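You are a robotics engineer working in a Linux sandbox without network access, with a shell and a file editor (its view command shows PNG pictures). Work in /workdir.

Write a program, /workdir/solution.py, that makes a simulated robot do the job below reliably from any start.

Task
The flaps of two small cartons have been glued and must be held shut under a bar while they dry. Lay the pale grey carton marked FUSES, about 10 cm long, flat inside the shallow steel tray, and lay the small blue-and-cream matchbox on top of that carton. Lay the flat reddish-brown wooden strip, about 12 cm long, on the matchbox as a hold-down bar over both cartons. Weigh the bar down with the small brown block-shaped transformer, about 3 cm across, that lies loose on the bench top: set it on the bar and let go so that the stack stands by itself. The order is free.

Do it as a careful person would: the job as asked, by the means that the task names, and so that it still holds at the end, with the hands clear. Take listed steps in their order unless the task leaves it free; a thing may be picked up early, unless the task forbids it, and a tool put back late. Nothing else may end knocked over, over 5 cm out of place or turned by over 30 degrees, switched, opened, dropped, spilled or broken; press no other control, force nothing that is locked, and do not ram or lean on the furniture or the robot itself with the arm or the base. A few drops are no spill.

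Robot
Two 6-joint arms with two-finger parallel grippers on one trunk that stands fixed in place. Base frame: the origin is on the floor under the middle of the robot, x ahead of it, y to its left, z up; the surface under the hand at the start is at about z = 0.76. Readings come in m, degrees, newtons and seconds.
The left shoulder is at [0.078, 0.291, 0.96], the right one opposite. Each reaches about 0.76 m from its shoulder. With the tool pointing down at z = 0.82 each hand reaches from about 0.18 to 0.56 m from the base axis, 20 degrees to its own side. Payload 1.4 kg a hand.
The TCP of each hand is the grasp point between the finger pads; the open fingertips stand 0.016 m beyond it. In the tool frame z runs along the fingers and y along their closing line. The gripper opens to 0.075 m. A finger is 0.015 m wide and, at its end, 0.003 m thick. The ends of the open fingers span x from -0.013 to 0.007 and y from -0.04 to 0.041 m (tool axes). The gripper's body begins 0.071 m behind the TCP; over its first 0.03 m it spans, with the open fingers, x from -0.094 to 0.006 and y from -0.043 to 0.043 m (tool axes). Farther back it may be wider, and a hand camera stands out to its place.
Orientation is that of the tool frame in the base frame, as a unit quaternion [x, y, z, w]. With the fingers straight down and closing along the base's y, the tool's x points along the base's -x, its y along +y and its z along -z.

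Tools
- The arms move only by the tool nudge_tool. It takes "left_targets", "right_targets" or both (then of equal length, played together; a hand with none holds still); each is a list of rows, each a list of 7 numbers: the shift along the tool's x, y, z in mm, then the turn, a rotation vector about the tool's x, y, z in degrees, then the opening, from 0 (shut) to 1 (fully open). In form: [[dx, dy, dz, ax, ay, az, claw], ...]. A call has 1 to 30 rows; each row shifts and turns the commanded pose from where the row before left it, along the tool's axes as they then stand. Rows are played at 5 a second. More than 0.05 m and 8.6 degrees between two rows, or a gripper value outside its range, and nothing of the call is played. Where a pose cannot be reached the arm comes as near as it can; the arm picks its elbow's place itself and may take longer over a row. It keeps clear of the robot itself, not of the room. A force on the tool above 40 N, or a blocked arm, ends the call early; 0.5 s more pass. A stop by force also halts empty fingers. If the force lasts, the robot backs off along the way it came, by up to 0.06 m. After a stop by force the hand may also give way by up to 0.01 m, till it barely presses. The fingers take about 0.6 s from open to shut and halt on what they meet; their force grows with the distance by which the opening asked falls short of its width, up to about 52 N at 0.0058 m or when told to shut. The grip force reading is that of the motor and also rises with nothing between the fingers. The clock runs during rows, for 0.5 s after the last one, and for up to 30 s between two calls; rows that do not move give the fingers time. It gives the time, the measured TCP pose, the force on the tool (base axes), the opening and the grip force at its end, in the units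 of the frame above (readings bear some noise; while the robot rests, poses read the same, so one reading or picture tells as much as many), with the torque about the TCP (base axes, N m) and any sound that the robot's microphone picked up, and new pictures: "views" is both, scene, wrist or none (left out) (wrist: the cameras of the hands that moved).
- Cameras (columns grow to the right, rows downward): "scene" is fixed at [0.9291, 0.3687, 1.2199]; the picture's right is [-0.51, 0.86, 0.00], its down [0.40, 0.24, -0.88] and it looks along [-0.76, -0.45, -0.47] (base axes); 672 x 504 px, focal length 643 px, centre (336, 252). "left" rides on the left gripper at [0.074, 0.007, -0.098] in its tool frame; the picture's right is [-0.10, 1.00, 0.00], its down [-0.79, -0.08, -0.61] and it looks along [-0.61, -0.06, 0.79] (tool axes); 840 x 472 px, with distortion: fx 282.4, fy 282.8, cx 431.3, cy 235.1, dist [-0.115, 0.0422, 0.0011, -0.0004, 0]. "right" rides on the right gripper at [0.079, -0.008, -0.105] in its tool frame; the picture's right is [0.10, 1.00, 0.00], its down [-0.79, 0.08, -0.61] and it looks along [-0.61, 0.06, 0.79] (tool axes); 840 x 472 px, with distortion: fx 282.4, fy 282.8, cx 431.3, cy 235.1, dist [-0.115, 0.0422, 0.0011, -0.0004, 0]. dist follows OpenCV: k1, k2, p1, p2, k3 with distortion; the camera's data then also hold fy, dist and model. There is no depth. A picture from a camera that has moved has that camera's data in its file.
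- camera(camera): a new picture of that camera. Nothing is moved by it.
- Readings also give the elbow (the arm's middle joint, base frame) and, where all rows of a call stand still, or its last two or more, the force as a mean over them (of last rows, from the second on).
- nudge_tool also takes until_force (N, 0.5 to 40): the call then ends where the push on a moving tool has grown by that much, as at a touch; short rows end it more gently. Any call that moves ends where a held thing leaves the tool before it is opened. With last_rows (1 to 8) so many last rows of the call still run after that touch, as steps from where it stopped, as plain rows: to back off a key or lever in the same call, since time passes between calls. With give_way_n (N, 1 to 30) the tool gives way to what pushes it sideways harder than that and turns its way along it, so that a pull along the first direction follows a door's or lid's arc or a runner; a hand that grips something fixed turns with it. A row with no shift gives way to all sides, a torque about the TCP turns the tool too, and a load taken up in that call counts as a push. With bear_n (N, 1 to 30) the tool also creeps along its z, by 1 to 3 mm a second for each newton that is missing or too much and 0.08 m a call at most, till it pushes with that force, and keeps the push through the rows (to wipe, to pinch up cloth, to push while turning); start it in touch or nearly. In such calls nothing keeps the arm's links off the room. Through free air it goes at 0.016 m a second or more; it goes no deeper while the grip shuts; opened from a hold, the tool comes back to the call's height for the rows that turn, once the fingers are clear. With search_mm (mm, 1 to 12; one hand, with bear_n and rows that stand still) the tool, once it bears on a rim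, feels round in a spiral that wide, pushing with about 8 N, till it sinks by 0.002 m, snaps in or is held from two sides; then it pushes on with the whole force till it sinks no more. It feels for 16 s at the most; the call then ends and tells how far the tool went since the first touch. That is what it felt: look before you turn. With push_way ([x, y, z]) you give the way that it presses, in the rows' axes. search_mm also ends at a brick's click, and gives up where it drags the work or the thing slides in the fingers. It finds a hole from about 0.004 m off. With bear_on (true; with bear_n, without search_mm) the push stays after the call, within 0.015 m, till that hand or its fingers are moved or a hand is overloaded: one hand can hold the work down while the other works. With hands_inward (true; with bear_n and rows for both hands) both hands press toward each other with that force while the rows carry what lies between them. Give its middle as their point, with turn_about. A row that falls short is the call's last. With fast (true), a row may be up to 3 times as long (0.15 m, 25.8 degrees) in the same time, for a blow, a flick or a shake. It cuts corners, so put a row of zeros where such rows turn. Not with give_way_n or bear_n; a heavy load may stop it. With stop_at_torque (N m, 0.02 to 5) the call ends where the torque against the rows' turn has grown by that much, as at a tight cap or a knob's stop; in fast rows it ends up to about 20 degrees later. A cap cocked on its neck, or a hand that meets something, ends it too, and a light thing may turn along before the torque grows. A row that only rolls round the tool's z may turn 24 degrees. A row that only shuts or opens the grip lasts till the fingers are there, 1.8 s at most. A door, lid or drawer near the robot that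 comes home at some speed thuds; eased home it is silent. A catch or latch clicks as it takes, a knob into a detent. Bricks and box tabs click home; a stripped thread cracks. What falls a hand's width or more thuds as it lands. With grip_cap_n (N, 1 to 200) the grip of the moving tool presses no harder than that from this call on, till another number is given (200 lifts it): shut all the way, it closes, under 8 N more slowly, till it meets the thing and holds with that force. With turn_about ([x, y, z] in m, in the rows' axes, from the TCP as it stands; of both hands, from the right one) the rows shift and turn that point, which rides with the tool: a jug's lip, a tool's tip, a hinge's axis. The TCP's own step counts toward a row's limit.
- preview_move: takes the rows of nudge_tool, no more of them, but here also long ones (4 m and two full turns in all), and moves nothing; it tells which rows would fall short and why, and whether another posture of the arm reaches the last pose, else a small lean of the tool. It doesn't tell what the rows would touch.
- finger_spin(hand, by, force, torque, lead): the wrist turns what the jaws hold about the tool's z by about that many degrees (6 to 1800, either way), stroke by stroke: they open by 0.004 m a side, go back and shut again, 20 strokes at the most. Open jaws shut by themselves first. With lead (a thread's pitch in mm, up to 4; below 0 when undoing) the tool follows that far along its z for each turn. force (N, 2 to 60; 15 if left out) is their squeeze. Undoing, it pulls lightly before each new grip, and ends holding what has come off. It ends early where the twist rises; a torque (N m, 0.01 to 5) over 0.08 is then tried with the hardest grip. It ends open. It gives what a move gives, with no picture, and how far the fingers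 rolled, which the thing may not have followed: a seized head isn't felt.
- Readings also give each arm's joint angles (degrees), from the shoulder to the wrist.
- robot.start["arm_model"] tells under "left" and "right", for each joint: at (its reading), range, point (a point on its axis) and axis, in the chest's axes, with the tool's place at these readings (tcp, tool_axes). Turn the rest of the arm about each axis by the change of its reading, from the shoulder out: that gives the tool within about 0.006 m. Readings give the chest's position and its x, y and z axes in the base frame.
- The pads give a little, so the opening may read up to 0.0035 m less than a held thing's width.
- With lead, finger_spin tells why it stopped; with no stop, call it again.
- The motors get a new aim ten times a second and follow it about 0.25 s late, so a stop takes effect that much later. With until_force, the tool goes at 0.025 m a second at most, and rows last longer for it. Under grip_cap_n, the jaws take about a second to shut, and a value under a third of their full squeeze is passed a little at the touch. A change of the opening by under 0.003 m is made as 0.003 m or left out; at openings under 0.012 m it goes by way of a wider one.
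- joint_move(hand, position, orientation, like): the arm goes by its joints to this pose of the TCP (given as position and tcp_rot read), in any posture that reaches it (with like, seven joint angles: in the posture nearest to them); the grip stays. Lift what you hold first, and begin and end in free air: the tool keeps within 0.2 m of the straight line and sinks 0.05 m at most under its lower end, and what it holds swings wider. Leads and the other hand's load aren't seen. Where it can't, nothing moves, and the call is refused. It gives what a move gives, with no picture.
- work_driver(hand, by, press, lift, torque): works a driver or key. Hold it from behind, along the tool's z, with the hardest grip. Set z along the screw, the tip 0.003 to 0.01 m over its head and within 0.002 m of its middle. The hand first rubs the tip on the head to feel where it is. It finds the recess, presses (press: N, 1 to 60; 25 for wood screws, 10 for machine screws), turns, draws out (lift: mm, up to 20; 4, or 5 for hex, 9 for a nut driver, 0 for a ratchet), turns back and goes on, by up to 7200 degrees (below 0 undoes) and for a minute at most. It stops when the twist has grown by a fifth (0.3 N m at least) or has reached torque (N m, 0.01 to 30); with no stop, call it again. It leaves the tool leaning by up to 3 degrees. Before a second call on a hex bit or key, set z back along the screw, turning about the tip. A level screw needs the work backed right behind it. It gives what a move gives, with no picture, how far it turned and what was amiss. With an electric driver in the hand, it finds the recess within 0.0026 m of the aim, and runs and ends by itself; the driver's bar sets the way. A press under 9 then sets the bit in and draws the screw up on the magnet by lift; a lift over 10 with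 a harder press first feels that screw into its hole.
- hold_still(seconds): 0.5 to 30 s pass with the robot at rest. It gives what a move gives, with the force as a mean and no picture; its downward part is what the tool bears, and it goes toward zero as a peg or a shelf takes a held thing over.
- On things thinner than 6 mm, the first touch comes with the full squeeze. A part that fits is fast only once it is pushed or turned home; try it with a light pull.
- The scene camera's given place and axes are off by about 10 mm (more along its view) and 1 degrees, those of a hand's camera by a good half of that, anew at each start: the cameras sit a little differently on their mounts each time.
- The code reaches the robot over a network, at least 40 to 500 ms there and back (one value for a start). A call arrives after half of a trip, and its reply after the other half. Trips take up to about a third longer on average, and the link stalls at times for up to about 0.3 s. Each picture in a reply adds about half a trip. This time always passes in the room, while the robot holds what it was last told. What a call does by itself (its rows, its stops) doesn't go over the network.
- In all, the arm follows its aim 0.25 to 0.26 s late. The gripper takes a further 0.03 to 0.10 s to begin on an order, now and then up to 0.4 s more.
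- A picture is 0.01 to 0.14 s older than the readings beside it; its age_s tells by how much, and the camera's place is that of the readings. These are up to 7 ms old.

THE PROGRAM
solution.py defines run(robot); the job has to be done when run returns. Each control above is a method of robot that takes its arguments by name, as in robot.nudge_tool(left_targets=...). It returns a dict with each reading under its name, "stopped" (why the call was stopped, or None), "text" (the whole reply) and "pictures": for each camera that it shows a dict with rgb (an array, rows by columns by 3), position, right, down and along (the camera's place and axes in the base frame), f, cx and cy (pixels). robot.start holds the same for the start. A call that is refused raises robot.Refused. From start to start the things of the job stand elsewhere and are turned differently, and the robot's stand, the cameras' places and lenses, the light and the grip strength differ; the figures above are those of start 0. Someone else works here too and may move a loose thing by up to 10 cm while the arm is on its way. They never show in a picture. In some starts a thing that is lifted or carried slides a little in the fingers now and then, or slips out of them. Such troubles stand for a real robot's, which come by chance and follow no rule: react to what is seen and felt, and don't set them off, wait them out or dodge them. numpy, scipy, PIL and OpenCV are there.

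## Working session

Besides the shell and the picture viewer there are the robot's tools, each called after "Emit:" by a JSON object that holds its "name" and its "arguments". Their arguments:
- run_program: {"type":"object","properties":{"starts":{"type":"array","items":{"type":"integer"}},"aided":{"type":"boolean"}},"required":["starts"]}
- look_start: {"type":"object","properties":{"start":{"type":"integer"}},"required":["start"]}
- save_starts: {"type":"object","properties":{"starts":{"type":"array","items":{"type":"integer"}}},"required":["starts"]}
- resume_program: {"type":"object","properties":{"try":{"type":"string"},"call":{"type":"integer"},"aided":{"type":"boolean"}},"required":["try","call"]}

Start 0 reads:
time_s: 0.0
left_position: [0.2944, 0.1542, 0.9875]
left_tcp_rot: [0.003, 1.0, -0.004, -0.001]
left_wrist_force: [-0.1, -0.1, -0.6]
left_ft_torque: [-0.01, 0.03, 0.02]
left_finger_gap: 0.075
left_finger_force: 0.0
left_joint angles: [27.4, 9.0, 0.0, 93.2, 77.6, 89.5, 27.1]
left_elbow: [0.115, 0.2721, 1.2211]
right_position: [0.3187, -0.0968, 0.9468]
right_tcp_rot: [0.0, 1.0, 0.004, 0.0]
right_wrist_force: [1.1, 0.3, 0.1]
right_ft_torque: [0.01, -0.04, -0.01]
right_finger_gap: 0.075
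right_finger_force: 0.1
right_joint angles: [33.7, 20.4, 0.0, 88.0, 71.4, 89.6, 33.7]
right_elbow: [0.1529, -0.238, 1.208]
chest position: [0.0001, -0.0, 0.9598]
chest axes: [[1.0, 0.0, 0.0], [0.0, 1.0, 0.0], [0.0, 0.0, 1.0]]
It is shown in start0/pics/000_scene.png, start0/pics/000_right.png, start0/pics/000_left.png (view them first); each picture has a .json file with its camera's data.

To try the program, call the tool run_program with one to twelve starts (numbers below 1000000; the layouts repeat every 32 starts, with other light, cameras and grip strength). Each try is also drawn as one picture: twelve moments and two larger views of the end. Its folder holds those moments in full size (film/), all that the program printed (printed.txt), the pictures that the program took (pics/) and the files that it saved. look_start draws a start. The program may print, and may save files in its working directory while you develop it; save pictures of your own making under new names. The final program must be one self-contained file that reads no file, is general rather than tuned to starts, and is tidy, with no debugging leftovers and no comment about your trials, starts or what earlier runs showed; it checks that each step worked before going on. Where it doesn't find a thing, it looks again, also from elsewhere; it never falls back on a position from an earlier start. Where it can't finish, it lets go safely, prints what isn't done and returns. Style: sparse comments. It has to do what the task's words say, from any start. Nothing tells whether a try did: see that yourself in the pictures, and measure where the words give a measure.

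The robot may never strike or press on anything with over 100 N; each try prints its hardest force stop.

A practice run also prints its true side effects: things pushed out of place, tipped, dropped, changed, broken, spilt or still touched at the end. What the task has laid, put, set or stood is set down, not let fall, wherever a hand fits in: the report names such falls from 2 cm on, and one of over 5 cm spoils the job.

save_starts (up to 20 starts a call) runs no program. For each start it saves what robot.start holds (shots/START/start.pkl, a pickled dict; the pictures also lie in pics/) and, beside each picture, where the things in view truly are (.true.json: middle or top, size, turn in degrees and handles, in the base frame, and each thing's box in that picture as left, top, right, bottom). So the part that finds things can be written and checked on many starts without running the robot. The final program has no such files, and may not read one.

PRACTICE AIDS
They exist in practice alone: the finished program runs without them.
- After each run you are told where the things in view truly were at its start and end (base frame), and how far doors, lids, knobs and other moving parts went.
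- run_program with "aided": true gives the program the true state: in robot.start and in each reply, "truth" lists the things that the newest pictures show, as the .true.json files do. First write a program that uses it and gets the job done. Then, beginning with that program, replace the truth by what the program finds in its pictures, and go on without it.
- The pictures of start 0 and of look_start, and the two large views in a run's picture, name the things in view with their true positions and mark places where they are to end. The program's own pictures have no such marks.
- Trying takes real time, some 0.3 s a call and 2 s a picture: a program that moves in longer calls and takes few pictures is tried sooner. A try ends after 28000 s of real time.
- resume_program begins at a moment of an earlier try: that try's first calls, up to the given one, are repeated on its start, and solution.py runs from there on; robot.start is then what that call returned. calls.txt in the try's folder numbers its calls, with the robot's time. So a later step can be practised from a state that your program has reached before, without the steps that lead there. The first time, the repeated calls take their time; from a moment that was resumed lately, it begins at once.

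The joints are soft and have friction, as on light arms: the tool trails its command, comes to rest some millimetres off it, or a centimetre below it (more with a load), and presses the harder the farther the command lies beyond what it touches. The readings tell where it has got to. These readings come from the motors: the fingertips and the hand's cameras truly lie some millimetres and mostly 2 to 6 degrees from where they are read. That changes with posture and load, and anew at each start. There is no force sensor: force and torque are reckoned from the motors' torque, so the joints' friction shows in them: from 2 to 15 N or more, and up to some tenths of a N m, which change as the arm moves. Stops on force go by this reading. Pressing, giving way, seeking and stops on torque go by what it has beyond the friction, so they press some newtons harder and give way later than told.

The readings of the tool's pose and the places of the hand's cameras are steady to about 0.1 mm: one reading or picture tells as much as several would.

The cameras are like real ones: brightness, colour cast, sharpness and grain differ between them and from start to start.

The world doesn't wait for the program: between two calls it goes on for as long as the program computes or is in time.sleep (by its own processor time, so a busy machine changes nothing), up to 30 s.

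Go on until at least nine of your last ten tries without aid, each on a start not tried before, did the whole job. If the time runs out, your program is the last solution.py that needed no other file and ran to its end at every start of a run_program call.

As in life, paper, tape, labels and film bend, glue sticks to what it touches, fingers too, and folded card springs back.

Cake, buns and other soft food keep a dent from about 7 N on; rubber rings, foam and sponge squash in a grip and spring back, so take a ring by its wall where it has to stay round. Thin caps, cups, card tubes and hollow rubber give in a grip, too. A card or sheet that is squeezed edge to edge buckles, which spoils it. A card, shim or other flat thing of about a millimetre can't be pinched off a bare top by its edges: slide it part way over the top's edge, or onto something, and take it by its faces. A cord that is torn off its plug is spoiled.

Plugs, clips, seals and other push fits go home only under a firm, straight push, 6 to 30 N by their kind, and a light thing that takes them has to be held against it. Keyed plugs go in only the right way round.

```bash
cd /workdir; ls -laR . | head -50; cat start0/pics/*.json; nproc; python3 -c "import numpy, scipy, cv2, PIL; print(numpy.__version__, scipy.__version__, cv2.__version__, PIL.__version__)"; pip list 2>/dev/null
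```

```text
.:
total 16
drwxr-xr-x  4 agent agent 4096 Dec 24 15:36 .
drwxr-xr-x 22 root  root  4096 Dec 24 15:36 ..
drwxr-xr-x  2 agent agent 4096 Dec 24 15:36 pics
drwxr-xr-x  3 agent agent 4096 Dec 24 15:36 start0

./pics:
total 8
drwxr-xr-x 2 agent agent 4096 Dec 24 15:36 .
drwxr-xr-x 4 agent agent 4096 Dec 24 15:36 ..

./start0:
total 12
drwxr-xr-x 3 agent agent 4096 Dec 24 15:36 .
drwxr-xr-x 4 agent agent 4096 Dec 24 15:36 ..
drwxr-xr-x 2 agent agent 4096 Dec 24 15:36 pics

./start0/pics:
total 1688
drwxr-xr-x 2 agent agent   4096 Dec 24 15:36 .
drwxr-xr-x 3 agent agent   4096 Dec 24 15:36 ..
-rw-r--r-- 1 agent agent    277 Jan  1  1970 000_left.json
-rw-r--r-- 1 agent agent 564325 Jan  1  1970 000_left.png
-rw-r--r-- 1 agent agent    276 Jan  1  1970 000_right.json
-rw-r--r-- 1 agent agent 597354 Jan  1  1970 000_right.png
-rw-r--r-- 1 agent agent    198 Jan  1  1970 000_scene.json
-rw-r--r-- 1 agent agent 543509 Jan  1  1970 000_scene.png
{"position": [0.2214, 0.1637, 1.0853], "right": [0.1038, 0.9946, -0.009], "down": [0.7873, -0.0767, 0.6118], "along": [0.6078, -0.0706, -0.7909], "f": 282.4, "cx": 431.3, "cy": 235.1, "fy": 282.8, "dist": [-0.115, 0.0422, 0.0011, -0.0004, 0], "model": "radial", "age_s": 0.041}{"position": [0.2404, -0.1055, 1.0519], "right": [-0.0967, 0.9953, 0.009], "down": [0.7871, 0.0709, 0.6127], "along": [0.6092, 0.0664, -0.7902], "f": 282.4, "cx": 431.3, "cy": 235.1, "fy": 282.8, "dist": [-0.115, 0.0422, 0.0011, -0.0004, 0], "model": "radial", "age_s": 0.026}{"position": [0.9291, 0.3687, 1.2199], "right": [-0.5091, 0.8607, 0.0], "down": [0.4035, 0.2387, -0.8833], "along": [-0.7603, -0.4497, -0.4688], "f": 642.8, "cx": 336.0, "cy": 252.0, "age_s": 0.088}2
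2.3.5 1.16.1 4.12.0 12.3.0
```

View /workdir/start0/pics/000_scene.png

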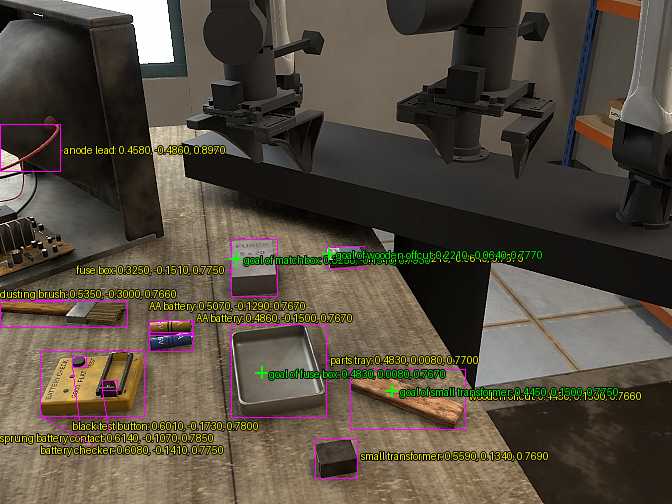

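View /workdir/start0/pics/000_right.png

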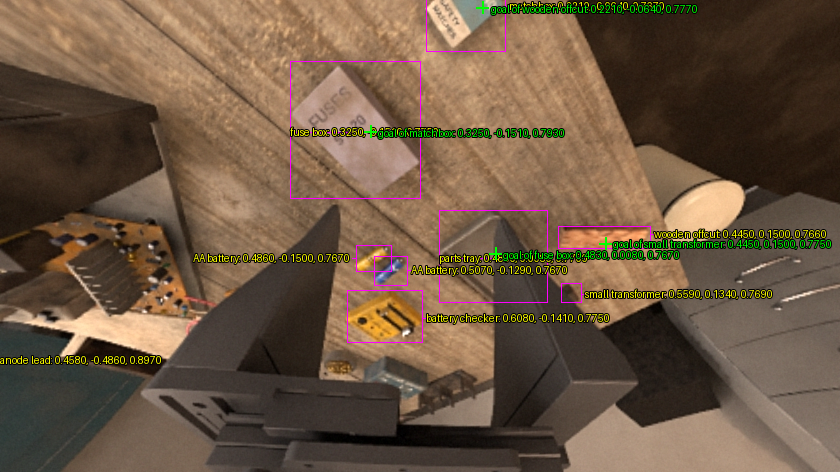

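View /workdir/start0/pics/000_left.png

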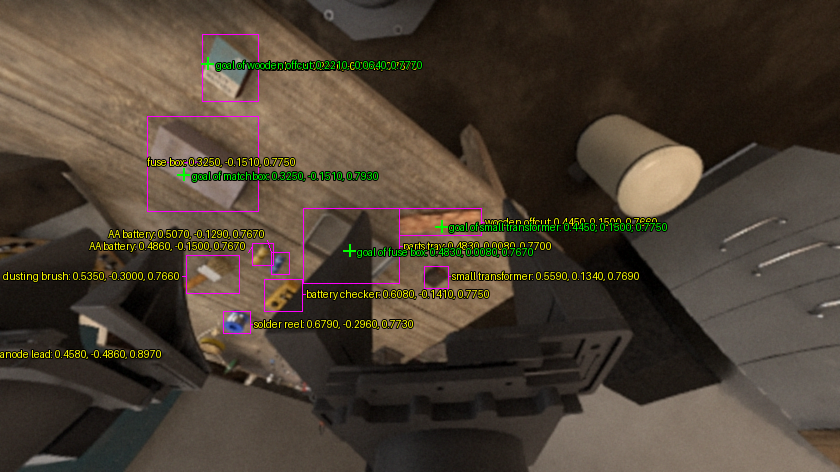

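Emit:
{"name": "save_starts", "arguments": {"starts": [0,1,2,3,4,5,6,7,8,9,10,11,12,13,14,15,16,17,18,19]}}

```text
shots/0: start.pkl, pics/000_scene.true.json, pics/000_right.true.json, pics/000_left.true.json
shots/1: start.pkl, pics/000_scene.true.json, pics/000_right.true.json, pics/000_left.true.json
shots/2: start.pkl, pics/000_scene.true.json, pics/000_right.true.json, pics/000_left.true.json
shots/3: start.pkl, pics/000_scene.true.json, pics/000_right.true.json, pics/000_left.true.json
shots/4: start.pkl, pics/000_scene.true.json, pics/000_right.true.json, pics/000_left.true.json
shots/5: start.pkl, pics/000_scene.true.json, pics/000_right.true.json, pics/000_left.true.json
shots/6: start.pkl, pics/000_scene.true.json, pics/000_right.true.json, pics/000_left.true.json
shots/7: start.pkl, pics/000_scene.true.json, pics/000_right.true.json, pics/000_left.true.json
shots/8: start.pkl, pics/000_scene.true.json, pics/000_right.true.json, pics/000_left.true.json
shots/9: start.pkl, pics/000_scene.true.json, pics/000_right.true.json, pics/000_left.true.json
shots/10: start.pkl, pics/000_scene.true.json, pics/000_right.true.json, pics/000_left.true.json
shots/11: start.pkl, pics/000_scene.true.json, pics/000_right.true.json, pics/000_left.true.json
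shots/12: start.pkl, pics/000_scene.true.json, pics/000_right.true.json, pics/000_left.true.json
shots/13: start.pkl, pics/000_scene.true.json, pics/000_right.true.json, pics/000_left.true.json
shots/14: start.pkl, pics/000_scene.true.json, pics/000_right.true.json, pics/000_left.true.json
shots/15: start.pkl, pics/000_scene.true.json, pics/000_right.true.json, pics/000_left.true.json
shots/16: start.pkl, pics/000_scene.true.json, pics/000_right.true.json, pics/000_left.true.json
shots/17: start.pkl, pics/000_scene.true.json, pics/000_right.true.json, pics/000_left.true.json
shots/18: start.pkl, pics/000_scene.true.json, pics/000_right.true.json, pics/000_left.true.json
shots/19: start.pkl, pics/000_scene.true.json, pics/000_right.true.json, pics/000_left.true.json
```

```bash
cd /workdir; mkdir -p dev out; cat > dev/summ.py <<'E'
import json,pickle,sys,glob
import numpy as np
for s in sorted(int(x.split('/')[1]) for x in glob.glob('shots/*')):
    d=pickle.load(open(f'shots/{s}/start.pkl','rb'))
    th={}
    for c in ['scene','left','right']:
        try:
            for t in json.load(open(f'shots/{s}/pics/000_{c}.true.json'))['things']:
                th.setdefault(t['name'],t)
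        except Exception as e: print(e)
    print(s,'L',d['left_position'],'R',d['right_position'],'cam',d['pictures']['scene']['position'],d['pictures']['scene']['f'], d['chest position'])
    for n in ['fuse box','parts tray','matchbox','wooden offcut','small transformer']:
        t=th.get(n)
        print('    ',n,(t['centre'],t['size'],t['yaw'],t['tilt'],t['foot_top_z']) if t else None)
    print('     others',[n for n in th if n not in ['fuse box','parts tray','matchbox','wooden offcut','small transformer']])
E
python3 dev/summ.py
python3 - <<'E'
from PIL import Image
for k in range(0,20,6):
    W=Image.new('RGB',(672*3,504*2))
    for i in range(6):
        if k+i<20: W.paste(Image.open(f'/workdir/shots/{k+i}/pics/000_scene.png'),(672*(i%3),504*(i//3)))
    W.save(f'/workdir/out/m{k}.png')
E
```

```text
0 L [0.2944, 0.1542, 0.9875] R [0.3187, -0.0968, 0.9468] cam [0.9291 0.3687 1.2199] 642.8 [0.0001, -0.0, 0.9598]
     fuse box ([0.325, -0.151, 0.775], [0.06, 0.105, 0.03], 130.0, 0, [0.76, 0.79])
     parts tray ([0.483, 0.008, 0.77], [0.13, 0.09, 0.02], -135.0, 0, [0.76, 0.78])
     matchbox ([0.221, -0.064, 0.767], [0.036, 0.05, 0.014], 42.0, 0, [0.76, 0.774])
     wooden offcut ([0.445, 0.15, 0.766], [0.12, 0.03, 0.012], -88.0, 0, [0.76, 0.772])
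     small transformer ([0.559, 0.134, 0.769], [0.026, 0.036, 0.018], 45.0, 0, [0.76, 0.778])
     others ['AA battery', 'dusting brush', 'black test button', 'sprung battery contact', 'battery checker', 'anode lead', 'solder reel']
1 L [0.3143, 0.1151, 0.9791] R [0.3579, -0.2182, 0.9878] cam [1.1215 0.1747 1.0542] 692.4 [0.0, -0.0, 0.96]
     fuse box ([0.417, -0.192, 0.775], [0.06, 0.105, 0.03], 145.0, 0, [0.76, 0.79])
     parts tray ([0.572, -0.053, 0.77], [0.13, 0.09, 0.02], -29.0, 0, [0.76, 0.78])
     matchbox ([0.313, -0.069, 0.767], [0.036, 0.05, 0.014], -166.0, 0, [0.76, 0.774])
     wooden offcut ([0.397, -0.005, 0.766], [0.12, 0.03, 0.012], 47.0, 0, [0.76, 0.772])
     small transformer ([0.629, 0.064, 0.769], [0.026, 0.036, 0.018], 45.0, 0, [0.76, 0.778])
     others ['AA battery', 'dusting brush', 'black test button', 'sprung battery contact', 'battery checker', 'anode lead', 'opened television', 'yoke harness']
2 L [0.2839, 0.1724, 1.0005] R [0.325, -0.0777, 0.9466] cam [0.6837 0.6796 1.0497] 692.4 [-0.0001, -0.0001, 0.9601]
     fuse box ([0.287, -0.076, 0.775], [0.06, 0.105, 0.03], 49.0, 0, [0.76, 0.79])
     parts tray ([0.425, 0.064, 0.77], [0.13, 0.09, 0.02], 26.0, 0, [0.76, 0.78])
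     matchbox ([0.361, -0.036, 0.767], [0.036, 0.05, 0.014], -147.0, 0, [0.76, 0.774])
     wooden offcut ([0.534, 0.187, 0.766], [0.12, 0.03, 0.012], -42.0, 0, [0.76, 0.772])
     small transformer ([0.594, 0.099, 0.769], [0.026, 0.036, 0.018], 45.0, 0, [0.76, 0.778])
     others ['AA battery', 'sprung battery contact', 'black test button', 'battery checker', 'dusting brush']
3 L [0.3772, 0.2109, 0.9467] R [0.3043, -0.1362, 0.9757] cam [ 1.0351 -0.0661  1.1806] 692.4 [0.0001, -0.0003, 0.9599]
     fuse box ([0.275, -0.211, 0.775], [0.06, 0.105, 0.03], -102.0, 0, [0.76, 0.79])
     parts tray ([0.444, -0.017, 0.77], [0.13, 0.09, 0.02], 99.0, 0, [0.76, 0.78])
     matchbox ([0.317, 0.031, 0.767], [0.036, 0.05, 0.014], -143.0, 0, [0.76, 0.774])
     wooden offcut ([0.451, 0.164, 0.766], [0.12, 0.03, 0.012], -44.0, 0, [0.76, 0.772])
     small transformer ([0.559, 0.134, 0.769], [0.026, 0.036, 0.018], 45.0, 0, [0.76, 0.778])
     others ['AA battery', 'dusting brush', 'battery checker', 'anode lead', 'opened television', 'yoke harness', 'solder reel']
4 L [0.3624, 0.1552, 0.9474] R [0.3089, -0.1212, 0.9994] cam [ 1.0196 -0.1892  1.2066] 692.4 [0.0, -0.0, 0.9599]
     fuse box ([0.283, -0.149, 0.775], [0.06, 0.105, 0.03], 157.0, 0, [0.76, 0.79])
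     parts tray ([0.522, -0.017, 0.77], [0.13, 0.09, 0.02], 16.0, 0, [0.76, 0.78])
     matchbox ([0.249, -0.042, 0.767], [0.036, 0.05, 0.014], 55.0, 0, [0.76, 0.774])
     wooden offcut ([0.399, 0.056, 0.766], [0.12, 0.03, 0.012], -109.0, 0, [0.76, 0.772])
     small transformer ([0.594, 0.099, 0.769], [0.026, 0.036, 0.018], 45.0, 0, [0.76, 0.778])
     others ['AA battery', 'dusting brush', 'battery checker']
5 L [0.302, 0.1446, 0.9768] R [0.3005, -0.145, 0.9696] cam [ 0.9497 -0.2682  1.1865] 692.4 [-0.0, 0.0001, 0.9599]
     fuse box ([0.258, -0.132, 0.775], [0.06, 0.105, 0.03], 79.0, 0, [0.76, 0.79])
     parts tray ([0.398, -0.074, 0.77], [0.13, 0.09, 0.02], 52.0, 0, [0.76, 0.78])
     matchbox ([0.278, -0.015, 0.767], [0.036, 0.05, 0.014], 40.0, 0, [0.76, 0.774])
     wooden offcut ([0.46, 0.076, 0.766], [0.12, 0.03, 0.012], -166.0, 0, [0.76, 0.772])
     small transformer ([0.559, 0.064, 0.769], [0.026, 0.036, 0.018], 45.0, 0, [0.76, 0.778])
     others ['AA battery', 'dusting brush', 'battery checker', 'anode lead']
6 L [0.3279, 0.2177, 0.9948] R [0.3244, -0.0741, 0.9466] cam [1.1883 0.6519 1.1893] 692.4 [0.0, -0.0001, 0.96]
     fuse box ([0.281, -0.069, 0.775], [0.06, 0.105, 0.03], 57.0, 0, [0.76, 0.79])
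     parts tray ([0.489, 0.054, 0.77], [0.13, 0.09, 0.02], -48.0, 0, [0.76, 0.78])
     matchbox ([0.39, -0.004, 0.767], [0.036, 0.05, 0.014], 84.0, 0, [0.76, 0.774])
     wooden offcut ([0.486, 0.168, 0.766], [0.12, 0.03, 0.012], -42.0, 0, [0.76, 0.772])
     small transformer ([0.594, 0.099, 0.769], [0.026, 0.036, 0.018], 45.0, 0, [0.76, 0.778])
     others ['AA battery', 'sprung battery contact', 'black test button', 'battery checker', 'dusting brush']
7 L [0.3116, 0.1168, 0.9472] R [0.3109, -0.1149, 0.9896] cam [1.4217 0.0427 1.1265] 692.4 [0.0002, -0.0, 0.9599]
     fuse box ([0.388, -0.162, 0.775], [0.06, 0.105, 0.03], -22.0, 0, [0.76, 0.79])
     parts tray ([0.464, -0.038, 0.77], [0.13, 0.09, 0.02], 118.0, 0, [0.76, 0.78])
     matchbox ([0.345, 0.034, 0.767], [0.036, 0.05, 0.014], 106.0, 0, [0.76, 0.774])
     wooden offcut ([0.497, 0.142, 0.766], [0.12, 0.03, 0.012], -37.0, 0, [0.76, 0.772])
     small transformer ([0.594, 0.099, 0.769], [0.026, 0.036, 0.018], 45.0, 0, [0.76, 0.778])
     others ['AA battery', 'dusting brush', 'sprung battery contact', 'black test button', 'battery checker']
8 L [0.3576, 0.1646, 0.9466] R [0.2041, -0.5043, 1.0157] cam [ 1.0246 -0.5454  1.1847] 692.4 [0.0, -0.0, 0.96]
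     fuse box ([0.424, -0.115, 0.775], [0.06, 0.105, 0.03], 73.0, 0, [0.76, 0.79])
     parts tray ([0.598, 0.023, 0.77], [0.13, 0.09, 0.02], 38.0, 0, [0.76, 0.78])
     matchbox ([0.303, -0.025, 0.767], [0.036, 0.05, 0.014], -160.0, 0, [0.76, 0.774])
     wooden offcut ([0.441, 0.011, 0.766], [0.12, 0.03, 0.012], -45.0, 0, [0.76, 0.772])
     small transformer ([0.629, 0.134, 0.769], [0.026, 0.036, 0.018], 45.0, 0, [0.76, 0.778])
     others ['opened television', 'anode lead', 'yoke harness', 'AA battery', 'TV main board', 'neck board harness']
9 L [0.2674, 0.0593, 0.9683] R [0.3271, -0.2212, 0.9951] cam [ 1.1891 -0.662   1.3716] 692.4 [0.0001, 0.0001, 0.9601]
     fuse box ([0.339, -0.152, 0.775], [0.06, 0.105, 0.03], 104.0, 0, [0.76, 0.79])
     parts tray ([0.523, -0.074, 0.77], [0.13, 0.09, 0.02], -79.0, 0, [0.76, 0.78])
     matchbox ([0.24, -0.11, 0.767], [0.036, 0.05, 0.014], -147.0, 0, [0.76, 0.774])
     wooden offcut ([0.397, 0.001, 0.766], [0.12, 0.03, 0.012], -142.0, 0, [0.76, 0.772])
     small transformer ([0.559, 0.064, 0.769], [0.026, 0.036, 0.018], 45.0, 0, [0.76, 0.778])
     others ['AA battery', 'dusting brush', 'black test button', 'sprung battery contact', 'battery checker', 'anode lead', 'opened television', 'yoke harness', 'solder reel']
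10 L [0.314, 0.1177, 0.9465] R [0.3088, -0.1222, 0.949] cam [ 1.0443 -0.2406  1.215 ] 692.4 [0.0001, -0.0001, 0.96]
     fuse box ([0.38, -0.17, 0.775], [0.06, 0.105, 0.03], -158.0, 0, [0.76, 0.79])
     parts tray ([0.571, -0.037, 0.77], [0.13, 0.09, 0.02], -14.0, 0, [0.76, 0.78])
     matchbox ([0.371, -0.023, 0.767], [0.036, 0.05, 0.014], -120.0, 0, [0.76, 0.774])
     wooden offcut ([0.5, 0.105, 0.766], [0.12, 0.03, 0.012], -126.0, 0, [0.76, 0.772])
     small transformer ([0.629, 0.064, 0.769], [0.026, 0.036, 0.018], 45.0, 0, [0.76, 0.778])
     others ['AA battery', 'dusting brush', 'battery checker']
11 L [0.2579, 0.091, 1.0156] R [0.3126, -0.1168, 0.947] cam [1.1398 0.7703 1.0985] 692.4 [-0.0, -0.0, 0.9601]
     fuse box ([0.371, -0.248, 0.775], [0.06, 0.105, 0.03], 122.0, 0, [0.76, 0.79])
     parts tray ([0.544, 0.006, 0.77], [0.13, 0.09, 0.02], -120.0, 0, [0.76, 0.78])
     matchbox ([0.395, -0.042, 0.767], [0.036, 0.05, 0.014], 86.0, 0, [0.76, 0.774])
     wooden offcut ([0.494, 0.181, 0.766], [0.12, 0.03, 0.012], -91.0, 0, [0.76, 0.772])
     small transformer ([0.594, 0.099, 0.769], [0.026, 0.036, 0.018], 45.0, 0, [0.76, 0.778])
     others ['AA battery', 'dusting brush', 'black test button', 'sprung battery contact', 'battery checker', 'anode lead']
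12 L [0.2913, 0.1612, 0.9741] R [0.313, -0.1164, 0.9469] cam [1.0517 0.2735 1.1199] 692.4 [0.0001, -0.0001, 0.96]
     fuse box ([0.267, -0.061, 0.775], [0.06, 0.105, 0.03], -146.0, 0, [0.76, 0.79])
     parts tray ([0.482, -0.086, 0.77], [0.13, 0.09, 0.02], 40.0, 0, [0.76, 0.78])
     matchbox ([0.327, -0.003, 0.767], [0.036, 0.05, 0.014], 70.0, 0, [0.76, 0.774])
     wooden offcut ([0.439, 0.067, 0.766], [0.12, 0.03, 0.012], 45.0, 0, [0.76, 0.772])
     small transformer ([0.594, 0.099, 0.769], [0.026, 0.036, 0.018], 45.0, 0, [0.76, 0.778])
     others ['AA battery', 'dusting brush', 'sprung battery contact', 'black test button', 'battery checker', 'anode lead']
13 L [0.2632, 0.0723, 1.0017] R [0.3263, -0.222, 0.9462] cam [1.0705 0.1231 1.2239] 692.4 [0.0001, -0.0, 0.96]
     fuse box ([0.34, -0.189, 0.775], [0.06, 0.105, 0.03], 21.0, 0, [0.76, 0.79])
     parts tray ([0.585, -0.092, 0.77], [0.13, 0.09, 0.02], -48.0, 0, [0.76, 0.78])
     matchbox ([0.226, -0.129, 0.767], [0.036, 0.05, 0.014], -10.0, 0, [0.76, 0.774])
     wooden offcut ([0.375, -0.027, 0.766], [0.12, 0.03, 0.012], -125.0, 0, [0.76, 0.772])
     small transformer ([0.594, 0.028, 0.769], [0.026, 0.036, 0.018], 45.0, 0, [0.76, 0.778])
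     others ['AA battery', 'dusting brush', 'black test button', 'sprung battery contact', 'battery checker', 'anode lead', 'opened television']
14 L [0.2946, 0.1538, 0.9704] R [0.2417, -0.1231, 1.0127] cam [1.3523 0.3073 1.3249] 692.4 [-0.0001, 0.0001, 0.96]
     fuse box ([0.365, -0.18, 0.775], [0.06, 0.105, 0.03], -15.0, 0, [0.76, 0.79])
     parts tray ([0.533, 0.003, 0.77], [0.13, 0.09, 0.02], -90.0, 0, [0.76, 0.78])
     matchbox ([0.229, -0.033, 0.767], [0.036, 0.05, 0.014], 17.0, 0, [0.76, 0.774])
     wooden offcut ([0.356, 0.043, 0.766], [0.12, 0.03, 0.012], 40.0, 0, [0.76, 0.772])
     small transformer ([0.559, 0.134, 0.769], [0.026, 0.036, 0.018], 45.0, 0, [0.76, 0.778])
     others ['AA battery', 'dusting brush', 'black test button', 'sprung battery contact', 'battery checker', 'anode lead']
15 L [0.3004, 0.1431, 0.9904] R [0.2486, -0.1073, 0.9671] cam [ 0.7819 -0.483   1.2152] 692.4 [-0.0001, -0.0001, 0.9601]
     fuse box ([0.37, -0.114, 0.775], [0.06, 0.105, 0.03], 174.0, 0, [0.76, 0.79])
     parts tray ([0.508, 0.042, 0.77], [0.13, 0.09, 0.02], 146.0, 0, [0.76, 0.78])
     matchbox ([0.349, 0.011, 0.767], [0.036, 0.05, 0.014], -34.0, 0, [0.76, 0.774])
     wooden offcut ([0.395, 0.131, 0.766], [0.12, 0.03, 0.012], 93.0, 0, [0.76, 0.772])
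     small transformer ([0.559, 0.134, 0.769], [0.026, 0.036, 0.018], 45.0, 0, [0.76, 0.778])
     others ['AA battery', 'dusting brush', 'sprung battery contact', 'battery checker']
16 L [0.3094, 0.123, 0.9471] R [0.3484, -0.1841, 0.9465] cam [1.0369 0.0941 1.0641] 692.4 [-0.0001, 0.0, 0.9602]
     fuse box ([0.324, -0.208, 0.775], [0.06, 0.105, 0.03], -11.0, 0, [0.76, 0.79])
     parts tray ([0.529, -0.088, 0.77], [0.13, 0.09, 0.02], -18.0, 0, [0.76, 0.78])
     matchbox ([0.298, 0.02, 0.767], [0.036, 0.05, 0.014], 142.0, 0, [0.76, 0.774])
     wooden offcut ([0.397, 0.068, 0.766], [0.12, 0.03, 0.012], 58.0, 0, [0.76, 0.772])
     small transformer ([0.559, 0.064, 0.769], [0.026, 0.036, 0.018], 45.0, 0, [0.76, 0.778])
     others ['AA battery', 'dusting brush', 'black test button', 'sprung battery contact', 'battery checker', 'anode lead', 'solder reel', 'opened television', 'yoke harness', 'brass wool tip cleaner']
17 L [0.3808, 0.185, 0.9462] R [0.3581, -0.1701, 0.9474] cam [1.3603 0.0383 1.2723] 692.4 [0.0002, 0.0, 0.9601]
     fuse box ([0.226, -0.155, 0.775], [0.06, 0.105, 0.03], -66.0, 0, [0.76, 0.79])
     parts tray ([0.42, -0.026, 0.77], [0.13, 0.09, 0.02], -128.0, 0, [0.76, 0.78])
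     matchbox ([0.267, -0.038, 0.767], [0.036, 0.05, 0.014], 74.0, 0, [0.76, 0.774])
     wooden offcut ([0.385, 0.119, 0.766], [0.12, 0.03, 0.012], -168.0, 0, [0.76, 0.772])
     small transformer ([0.559, 0.134, 0.769], [0.026, 0.036, 0.018], 45.0, 0, [0.76, 0.778])
     others ['AA battery', 'dusting brush', 'black test button', 'battery checker', 'sprung battery contact', 'anode lead', 'solder reel', 'opened television', 'yoke harness', 'TV main board']
18 L [0.2589, 0.0837, 1.0125] R [0.3414, -0.1959, 0.9463] cam [0.95   0.4034 1.1002] 686.7 [-0.0001, 0.0001, 0.96]
     fuse box ([0.293, -0.268, 0.775], [0.06, 0.105, 0.03], 166.0, 0, [0.76, 0.79])
     parts tray ([0.498, -0.137, 0.77], [0.13, 0.09, 0.02], 50.0, 0, [0.76, 0.78])
     matchbox ([0.344, -0.071, 0.767], [0.036, 0.05, 0.014], 19.0, 0, [0.76, 0.774])
     wooden offcut ([0.518, 0.021, 0.766], [0.12, 0.03, 0.012], -128.0, 0, [0.76, 0.772])
     small transformer ([0.629, 0.064, 0.769], [0.026, 0.036, 0.018], 45.0, 0, [0.76, 0.778])
     others ['AA battery', 'dusting brush', 'sprung battery contact', 'battery checker', 'anode lead', 'opened television']
19 L [0.3588, 0.1676, 0.9475] R [0.254, -0.4653, 0.9731] cam [0.9892 0.4373 1.1355] 660.1 [-0.0001, 0.0, 0.9598]
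     fuse box ([0.467, -0.193, 0.775], [0.06, 0.105, 0.03], -94.0, 0, [0.76, 0.79])
     parts tray ([0.583, -0.028, 0.77], [0.13, 0.09, 0.02], 60.0, 0, [0.76, 0.78])
     matchbox ([0.419, -0.083, 0.767], [0.036, 0.05, 0.014], 166.0, 0, [0.76, 0.774])
     wooden offcut ([0.535, 0.118, 0.766], [0.12, 0.03, 0.012], 10.0, 0, [0.76, 0.772])
     small transformer ([0.665, 0.099, 0.769], [0.026, 0.036, 0.018], 45.0, 0, [0.76, 0.778])
     others ['opened television', 'anode lead', 'yoke harness', 'inner mains lead', 'TV main board', 'neck board harness', 'red speaker wire']
```

View /workdir/out/m0.png

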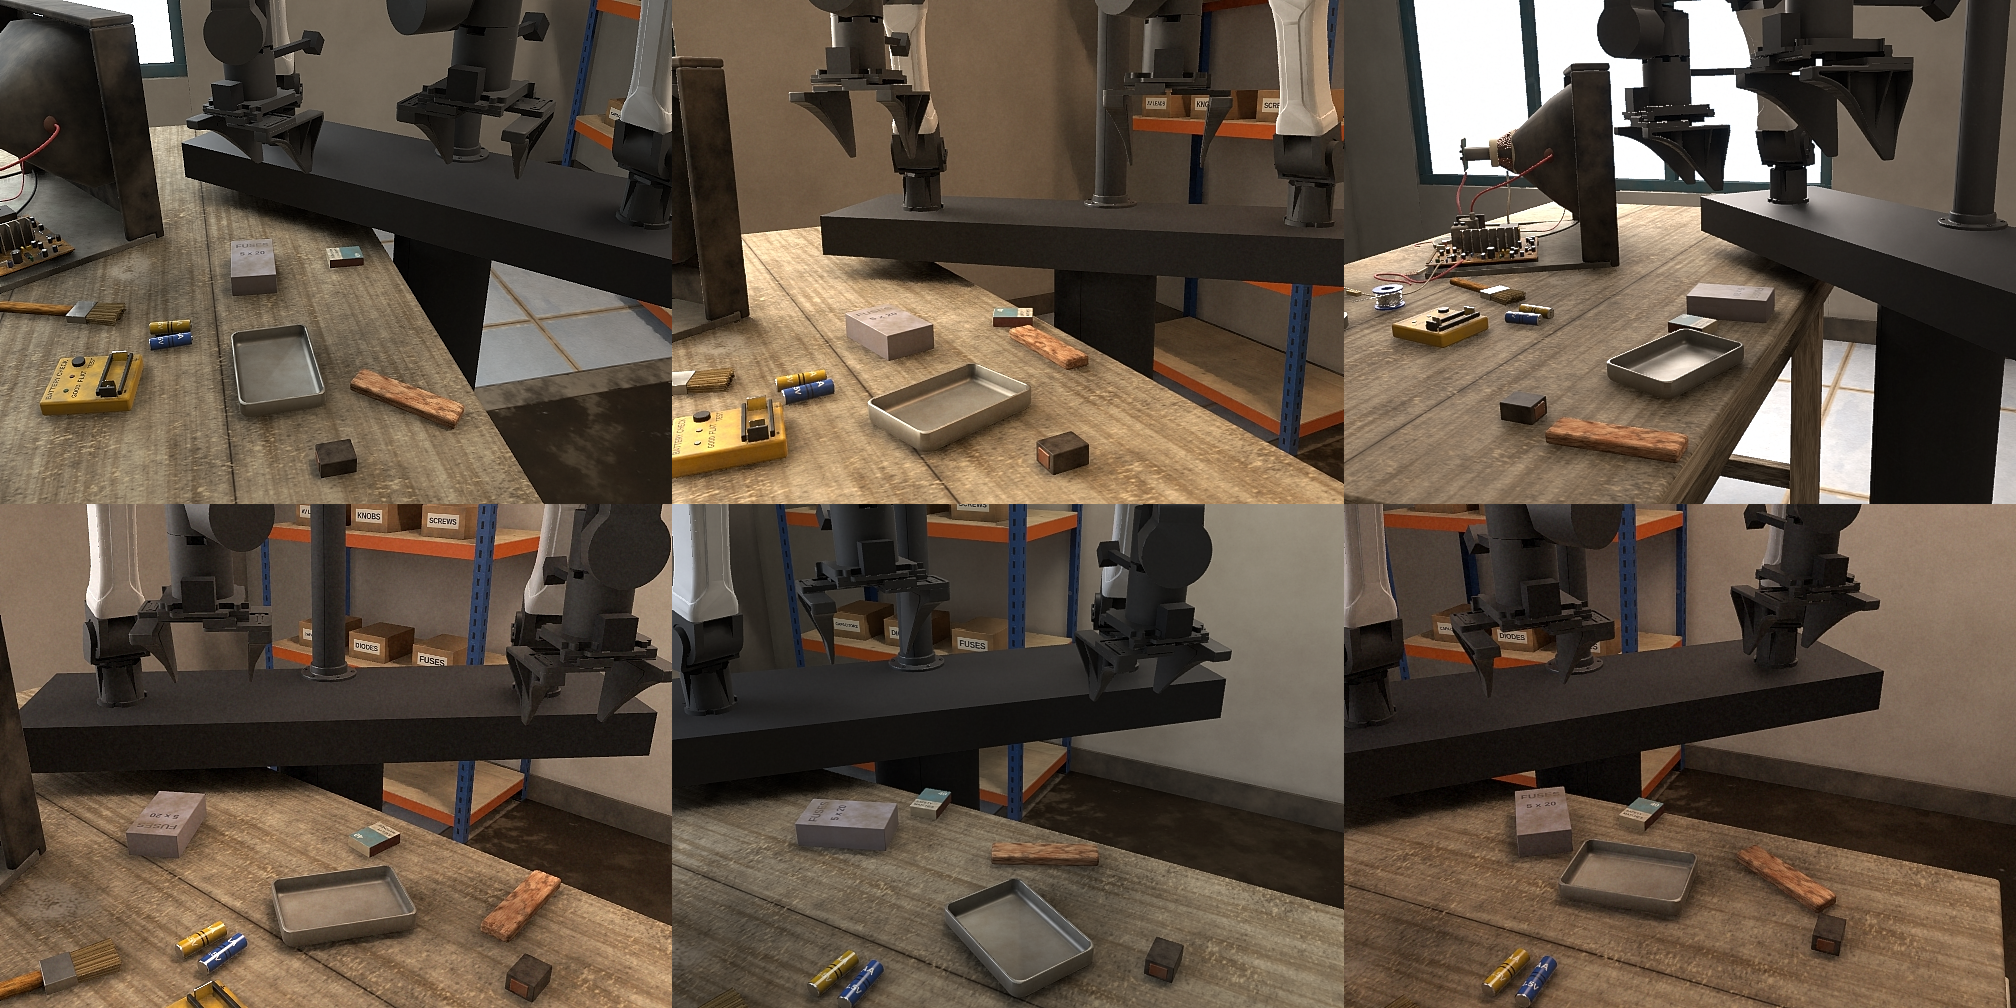

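View /workdir/out/m6.png

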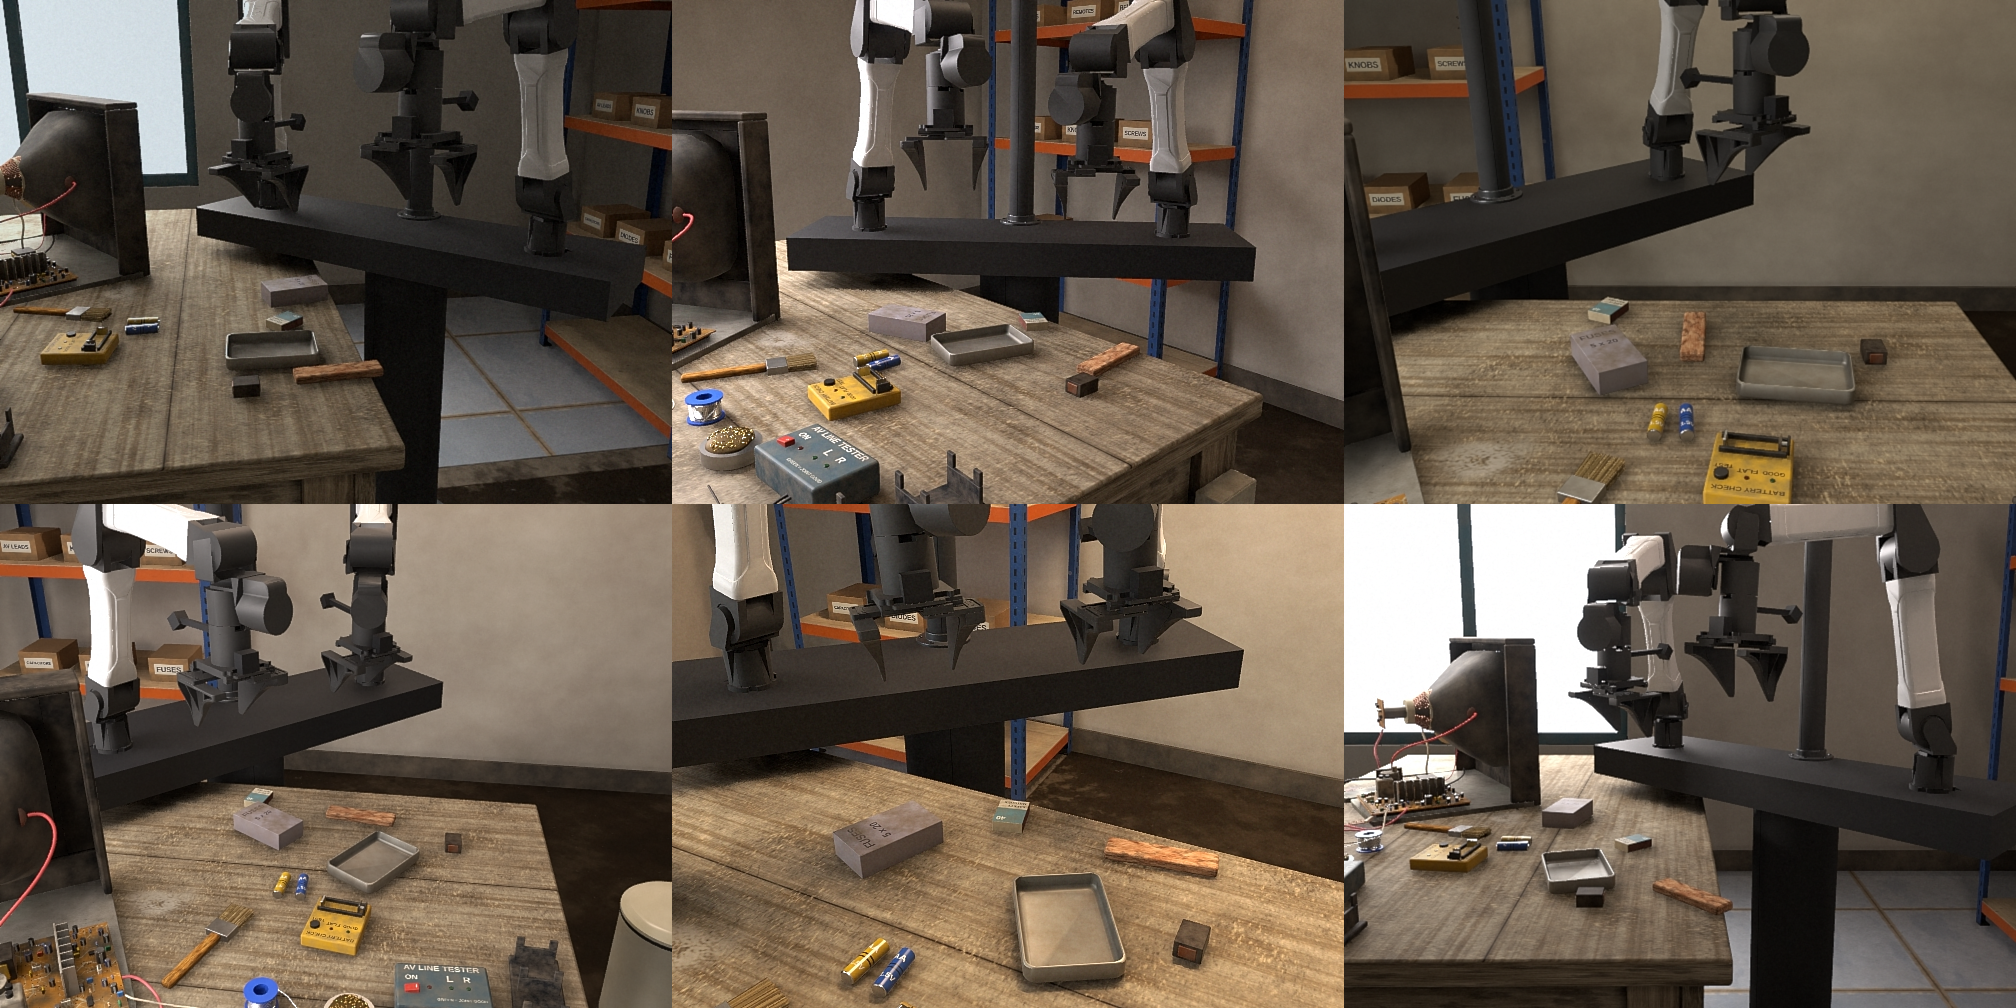

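View /workdir/out/m12.png

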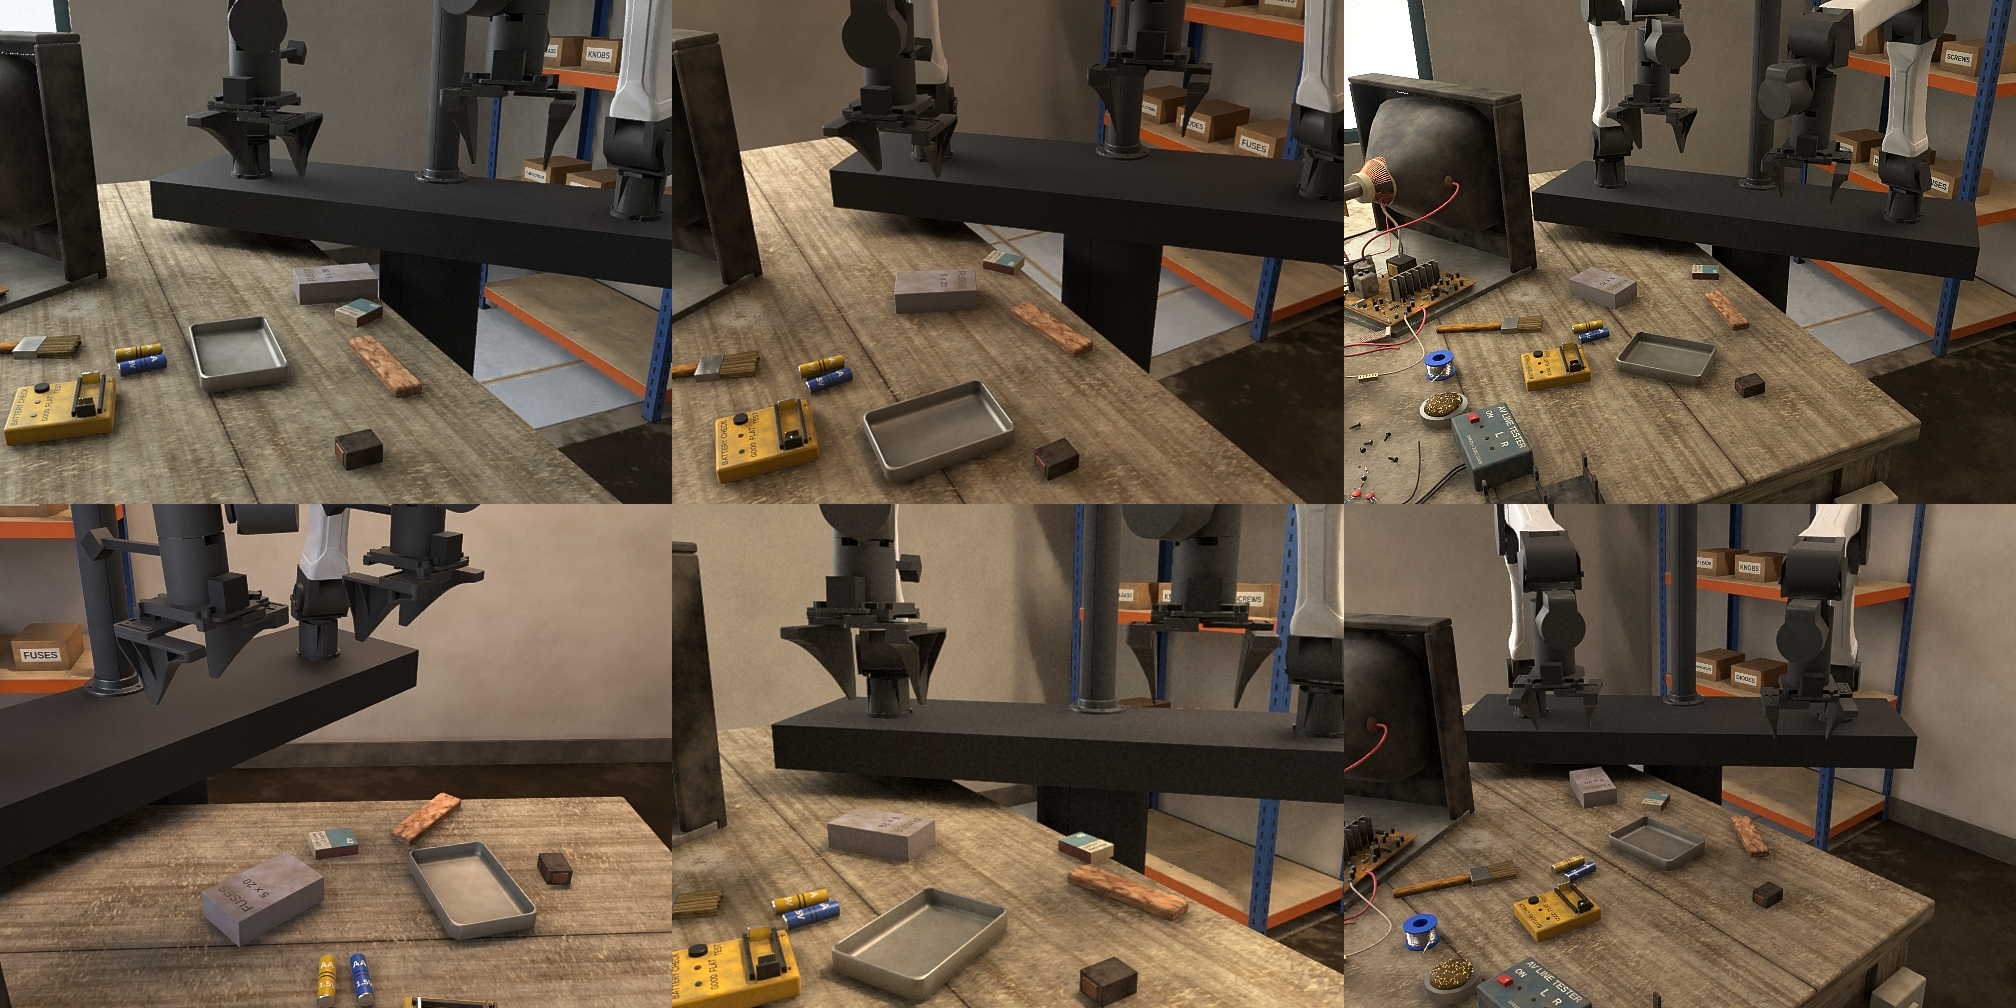

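```bash
cd /workdir; python3 - <<'E'
from PIL import Image
W=Image.new('RGB',(840*2,472*3))
for i,s in enumerate([1,6,8]):
    for j,c in enumerate(['left','right']):
        W.paste(Image.open(f'/workdir/shots/{s}/pics/000_{c}.png'),(840*j,472*i))
W.save('out/w.png')
E
python3 - <<'E'
import json,pickle
for s in [0,8,19]:
    th={}
    for c in ['scene','left','right']:
        for t in json.load(open(f'/workdir/shots/{s}/pics/000_{c}.true.json'))['things']:
            th.setdefault(t['name'],t)
    for n,t in th.items():
        if 'tele' in n or 'board' in n or 'anode' in n: print(s,t)
for s in range(6):
    d=pickle.load(open(f'/workdir/shots/{s}/start.pkl','rb'))
    for c in ['left','right']:
        p=d['pictures'][c]; print(s,c,p['f'],p['fy'],p['cx'],p['cy'],p['dist'],p['model'],p['position']-d[c+'_position'], p['along'],p['rgb'].shape)
E
```

```text
0 {'name': 'anode lead', 'centre': [0.458, -0.486, 0.897], 'corners': [[0.409, -0.431, 0.933], [0.383, -0.452, 0.943], [0.513, -0.557, 0.846], [0.513, -0.555, 0.832]], 'top_z': 0.944, 'box': [0, 124, 60, 171]}
8 {'name': 'opened television', 'centre': [0.493, -0.576, 0.926], 'size': [0.398, 0.344, 0.333], 'yaw': 78.0, 'tilt': 0, 'foot_top_z': [0.76, 1.093], 'box': [0, 113, 81, 504]}
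8 {'name': 'anode lead', 'centre': [0.528, -0.486, 0.897], 'corners': [[0.479, -0.431, 0.933], [0.453, -0.452, 0.943], [0.583, -0.557, 0.846], [0.583, -0.555, 0.832]], 'top_z': 0.944}
8 {'name': 'TV main board', 'centre': [0.572, -0.493, 0.807], 'size': [0.165, 0.178, 0.054], 'yaw': 78.0, 'tilt': 0, 'foot_top_z': [0.78, 0.834], 'box': [7, 493, 64, 504]}
8 {'name': 'neck board harness', 'centre': [0.595, -0.585, 0.874], 'corners': [[0.601, -0.571, 0.837], [0.581, -0.59, 0.911], [0.593, -0.593, 0.885], [0.603, -0.583, 0.861]], 'top_z': 0.911}
19 {'name': 'opened television', 'centre': [0.529, -0.611, 0.926], 'size': [0.398, 0.344, 0.333], 'yaw': 78.0, 'tilt': 0, 'foot_top_z': [0.76, 1.093], 'box': [0, 10, 138, 274]}
19 {'name': 'anode lead', 'centre': [0.564, -0.522, 0.897], 'corners': [[0.515, -0.466, 0.933], [0.488, -0.488, 0.943], [0.619, -0.593, 0.846], [0.618, -0.59, 0.832]], 'top_z': 0.944, 'box': [0, 124, 41, 157]}
19 {'name': 'TV main board', 'centre': [0.608, -0.528, 0.807], 'size': [0.165, 0.178, 0.054], 'yaw': 78.0, 'tilt': 0, 'foot_top_z': [0.78, 0.834], 'box': [0, 212, 44, 257]}
19 {'name': 'neck board harness', 'centre': [0.63, -0.62, 0.874], 'corners': [[0.636, -0.606, 0.837], [0.617, -0.626, 0.911], [0.628, -0.629, 0.885], [0.638, -0.618, 0.861]], 'top_z': 0.911}
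0 left 282.4 282.8 431.3 235.1 [-0.115   0.0422  0.0011 -0.0004  0.    ] radial [-0.073   0.0095  0.0978] [ 0.6078 -0.0706 -0.7909] (472, 840, 3)
0 right 282.4 282.8 431.3 235.1 [-0.115   0.0422  0.0011 -0.0004  0.    ] radial [-0.0783 -0.0087  0.1051] [ 0.6092  0.0664 -0.7902] (472, 840, 3)
1 left 282.4 282.8 431.3 235.1 [-0.115   0.0422  0.0011 -0.0004  0.    ] radial [-0.0791  0.0065  0.1046] [ 0.6124 -0.0565 -0.7885] (472, 840, 3)
1 right 282.4 282.8 431.3 235.1 [-0.115   0.0422  0.0011 -0.0004  0.    ] radial [-0.0792 -0.0089  0.1049] [ 0.6089  0.0638 -0.7907] (472, 840, 3)
2 left 282.4 282.8 431.3 235.1 [-0.115   0.0422  0.0011 -0.0004  0.    ] radial [-0.0797  0.0097  0.1049] [ 0.6084 -0.0677 -0.7908] (472, 840, 3)
2 right 282.4 282.8 431.3 235.1 [-0.115   0.0422  0.0011 -0.0004  0.    ] radial [-0.0797 -0.0071  0.1043] [ 0.6141  0.0597 -0.787 ] (472, 840, 3)
3 left 282.4 282.8 431.3 235.1 [-0.115   0.0422  0.0011 -0.0004  0.    ] radial [-0.0806  0.0064  0.1046] [ 0.6128 -0.0557 -0.7882] (472, 840, 3)
3 right 282.4 282.8 431.3 235.1 [-0.115   0.0422  0.0011 -0.0004  0.    ] radial [-0.0798 -0.0089  0.1048] [ 0.6098  0.0686 -0.7895] (472, 840, 3)
4 left 282.4 282.8 431.3 235.1 [-0.115   0.0422  0.0011 -0.0004  0.    ] radial [-0.0791  0.0103  0.1043] [ 0.611  -0.069  -0.7886] (472, 840, 3)
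4 right 282.4 282.8 431.3 235.1 [-0.115   0.0422  0.0011 -0.0004  0.    ] radial [-0.0771 -0.0065  0.106 ] [ 0.5996  0.0536 -0.7985] (472, 840, 3)
5 left 282.4 282.8 431.3 235.1 [-0.115   0.0422  0.0011 -0.0004  0.    ] radial [-0.0806  0.0084  0.1042] [ 0.6139 -0.0615 -0.787 ] (472, 840, 3)
5 right 282.4 282.8 431.3 235.1 [-0.115   0.0422  0.0011 -0.0004  0.    ] radial [-0.0793 -0.0078  0.1048] [ 0.61    0.0634 -0.7898] (472, 840, 3)
```

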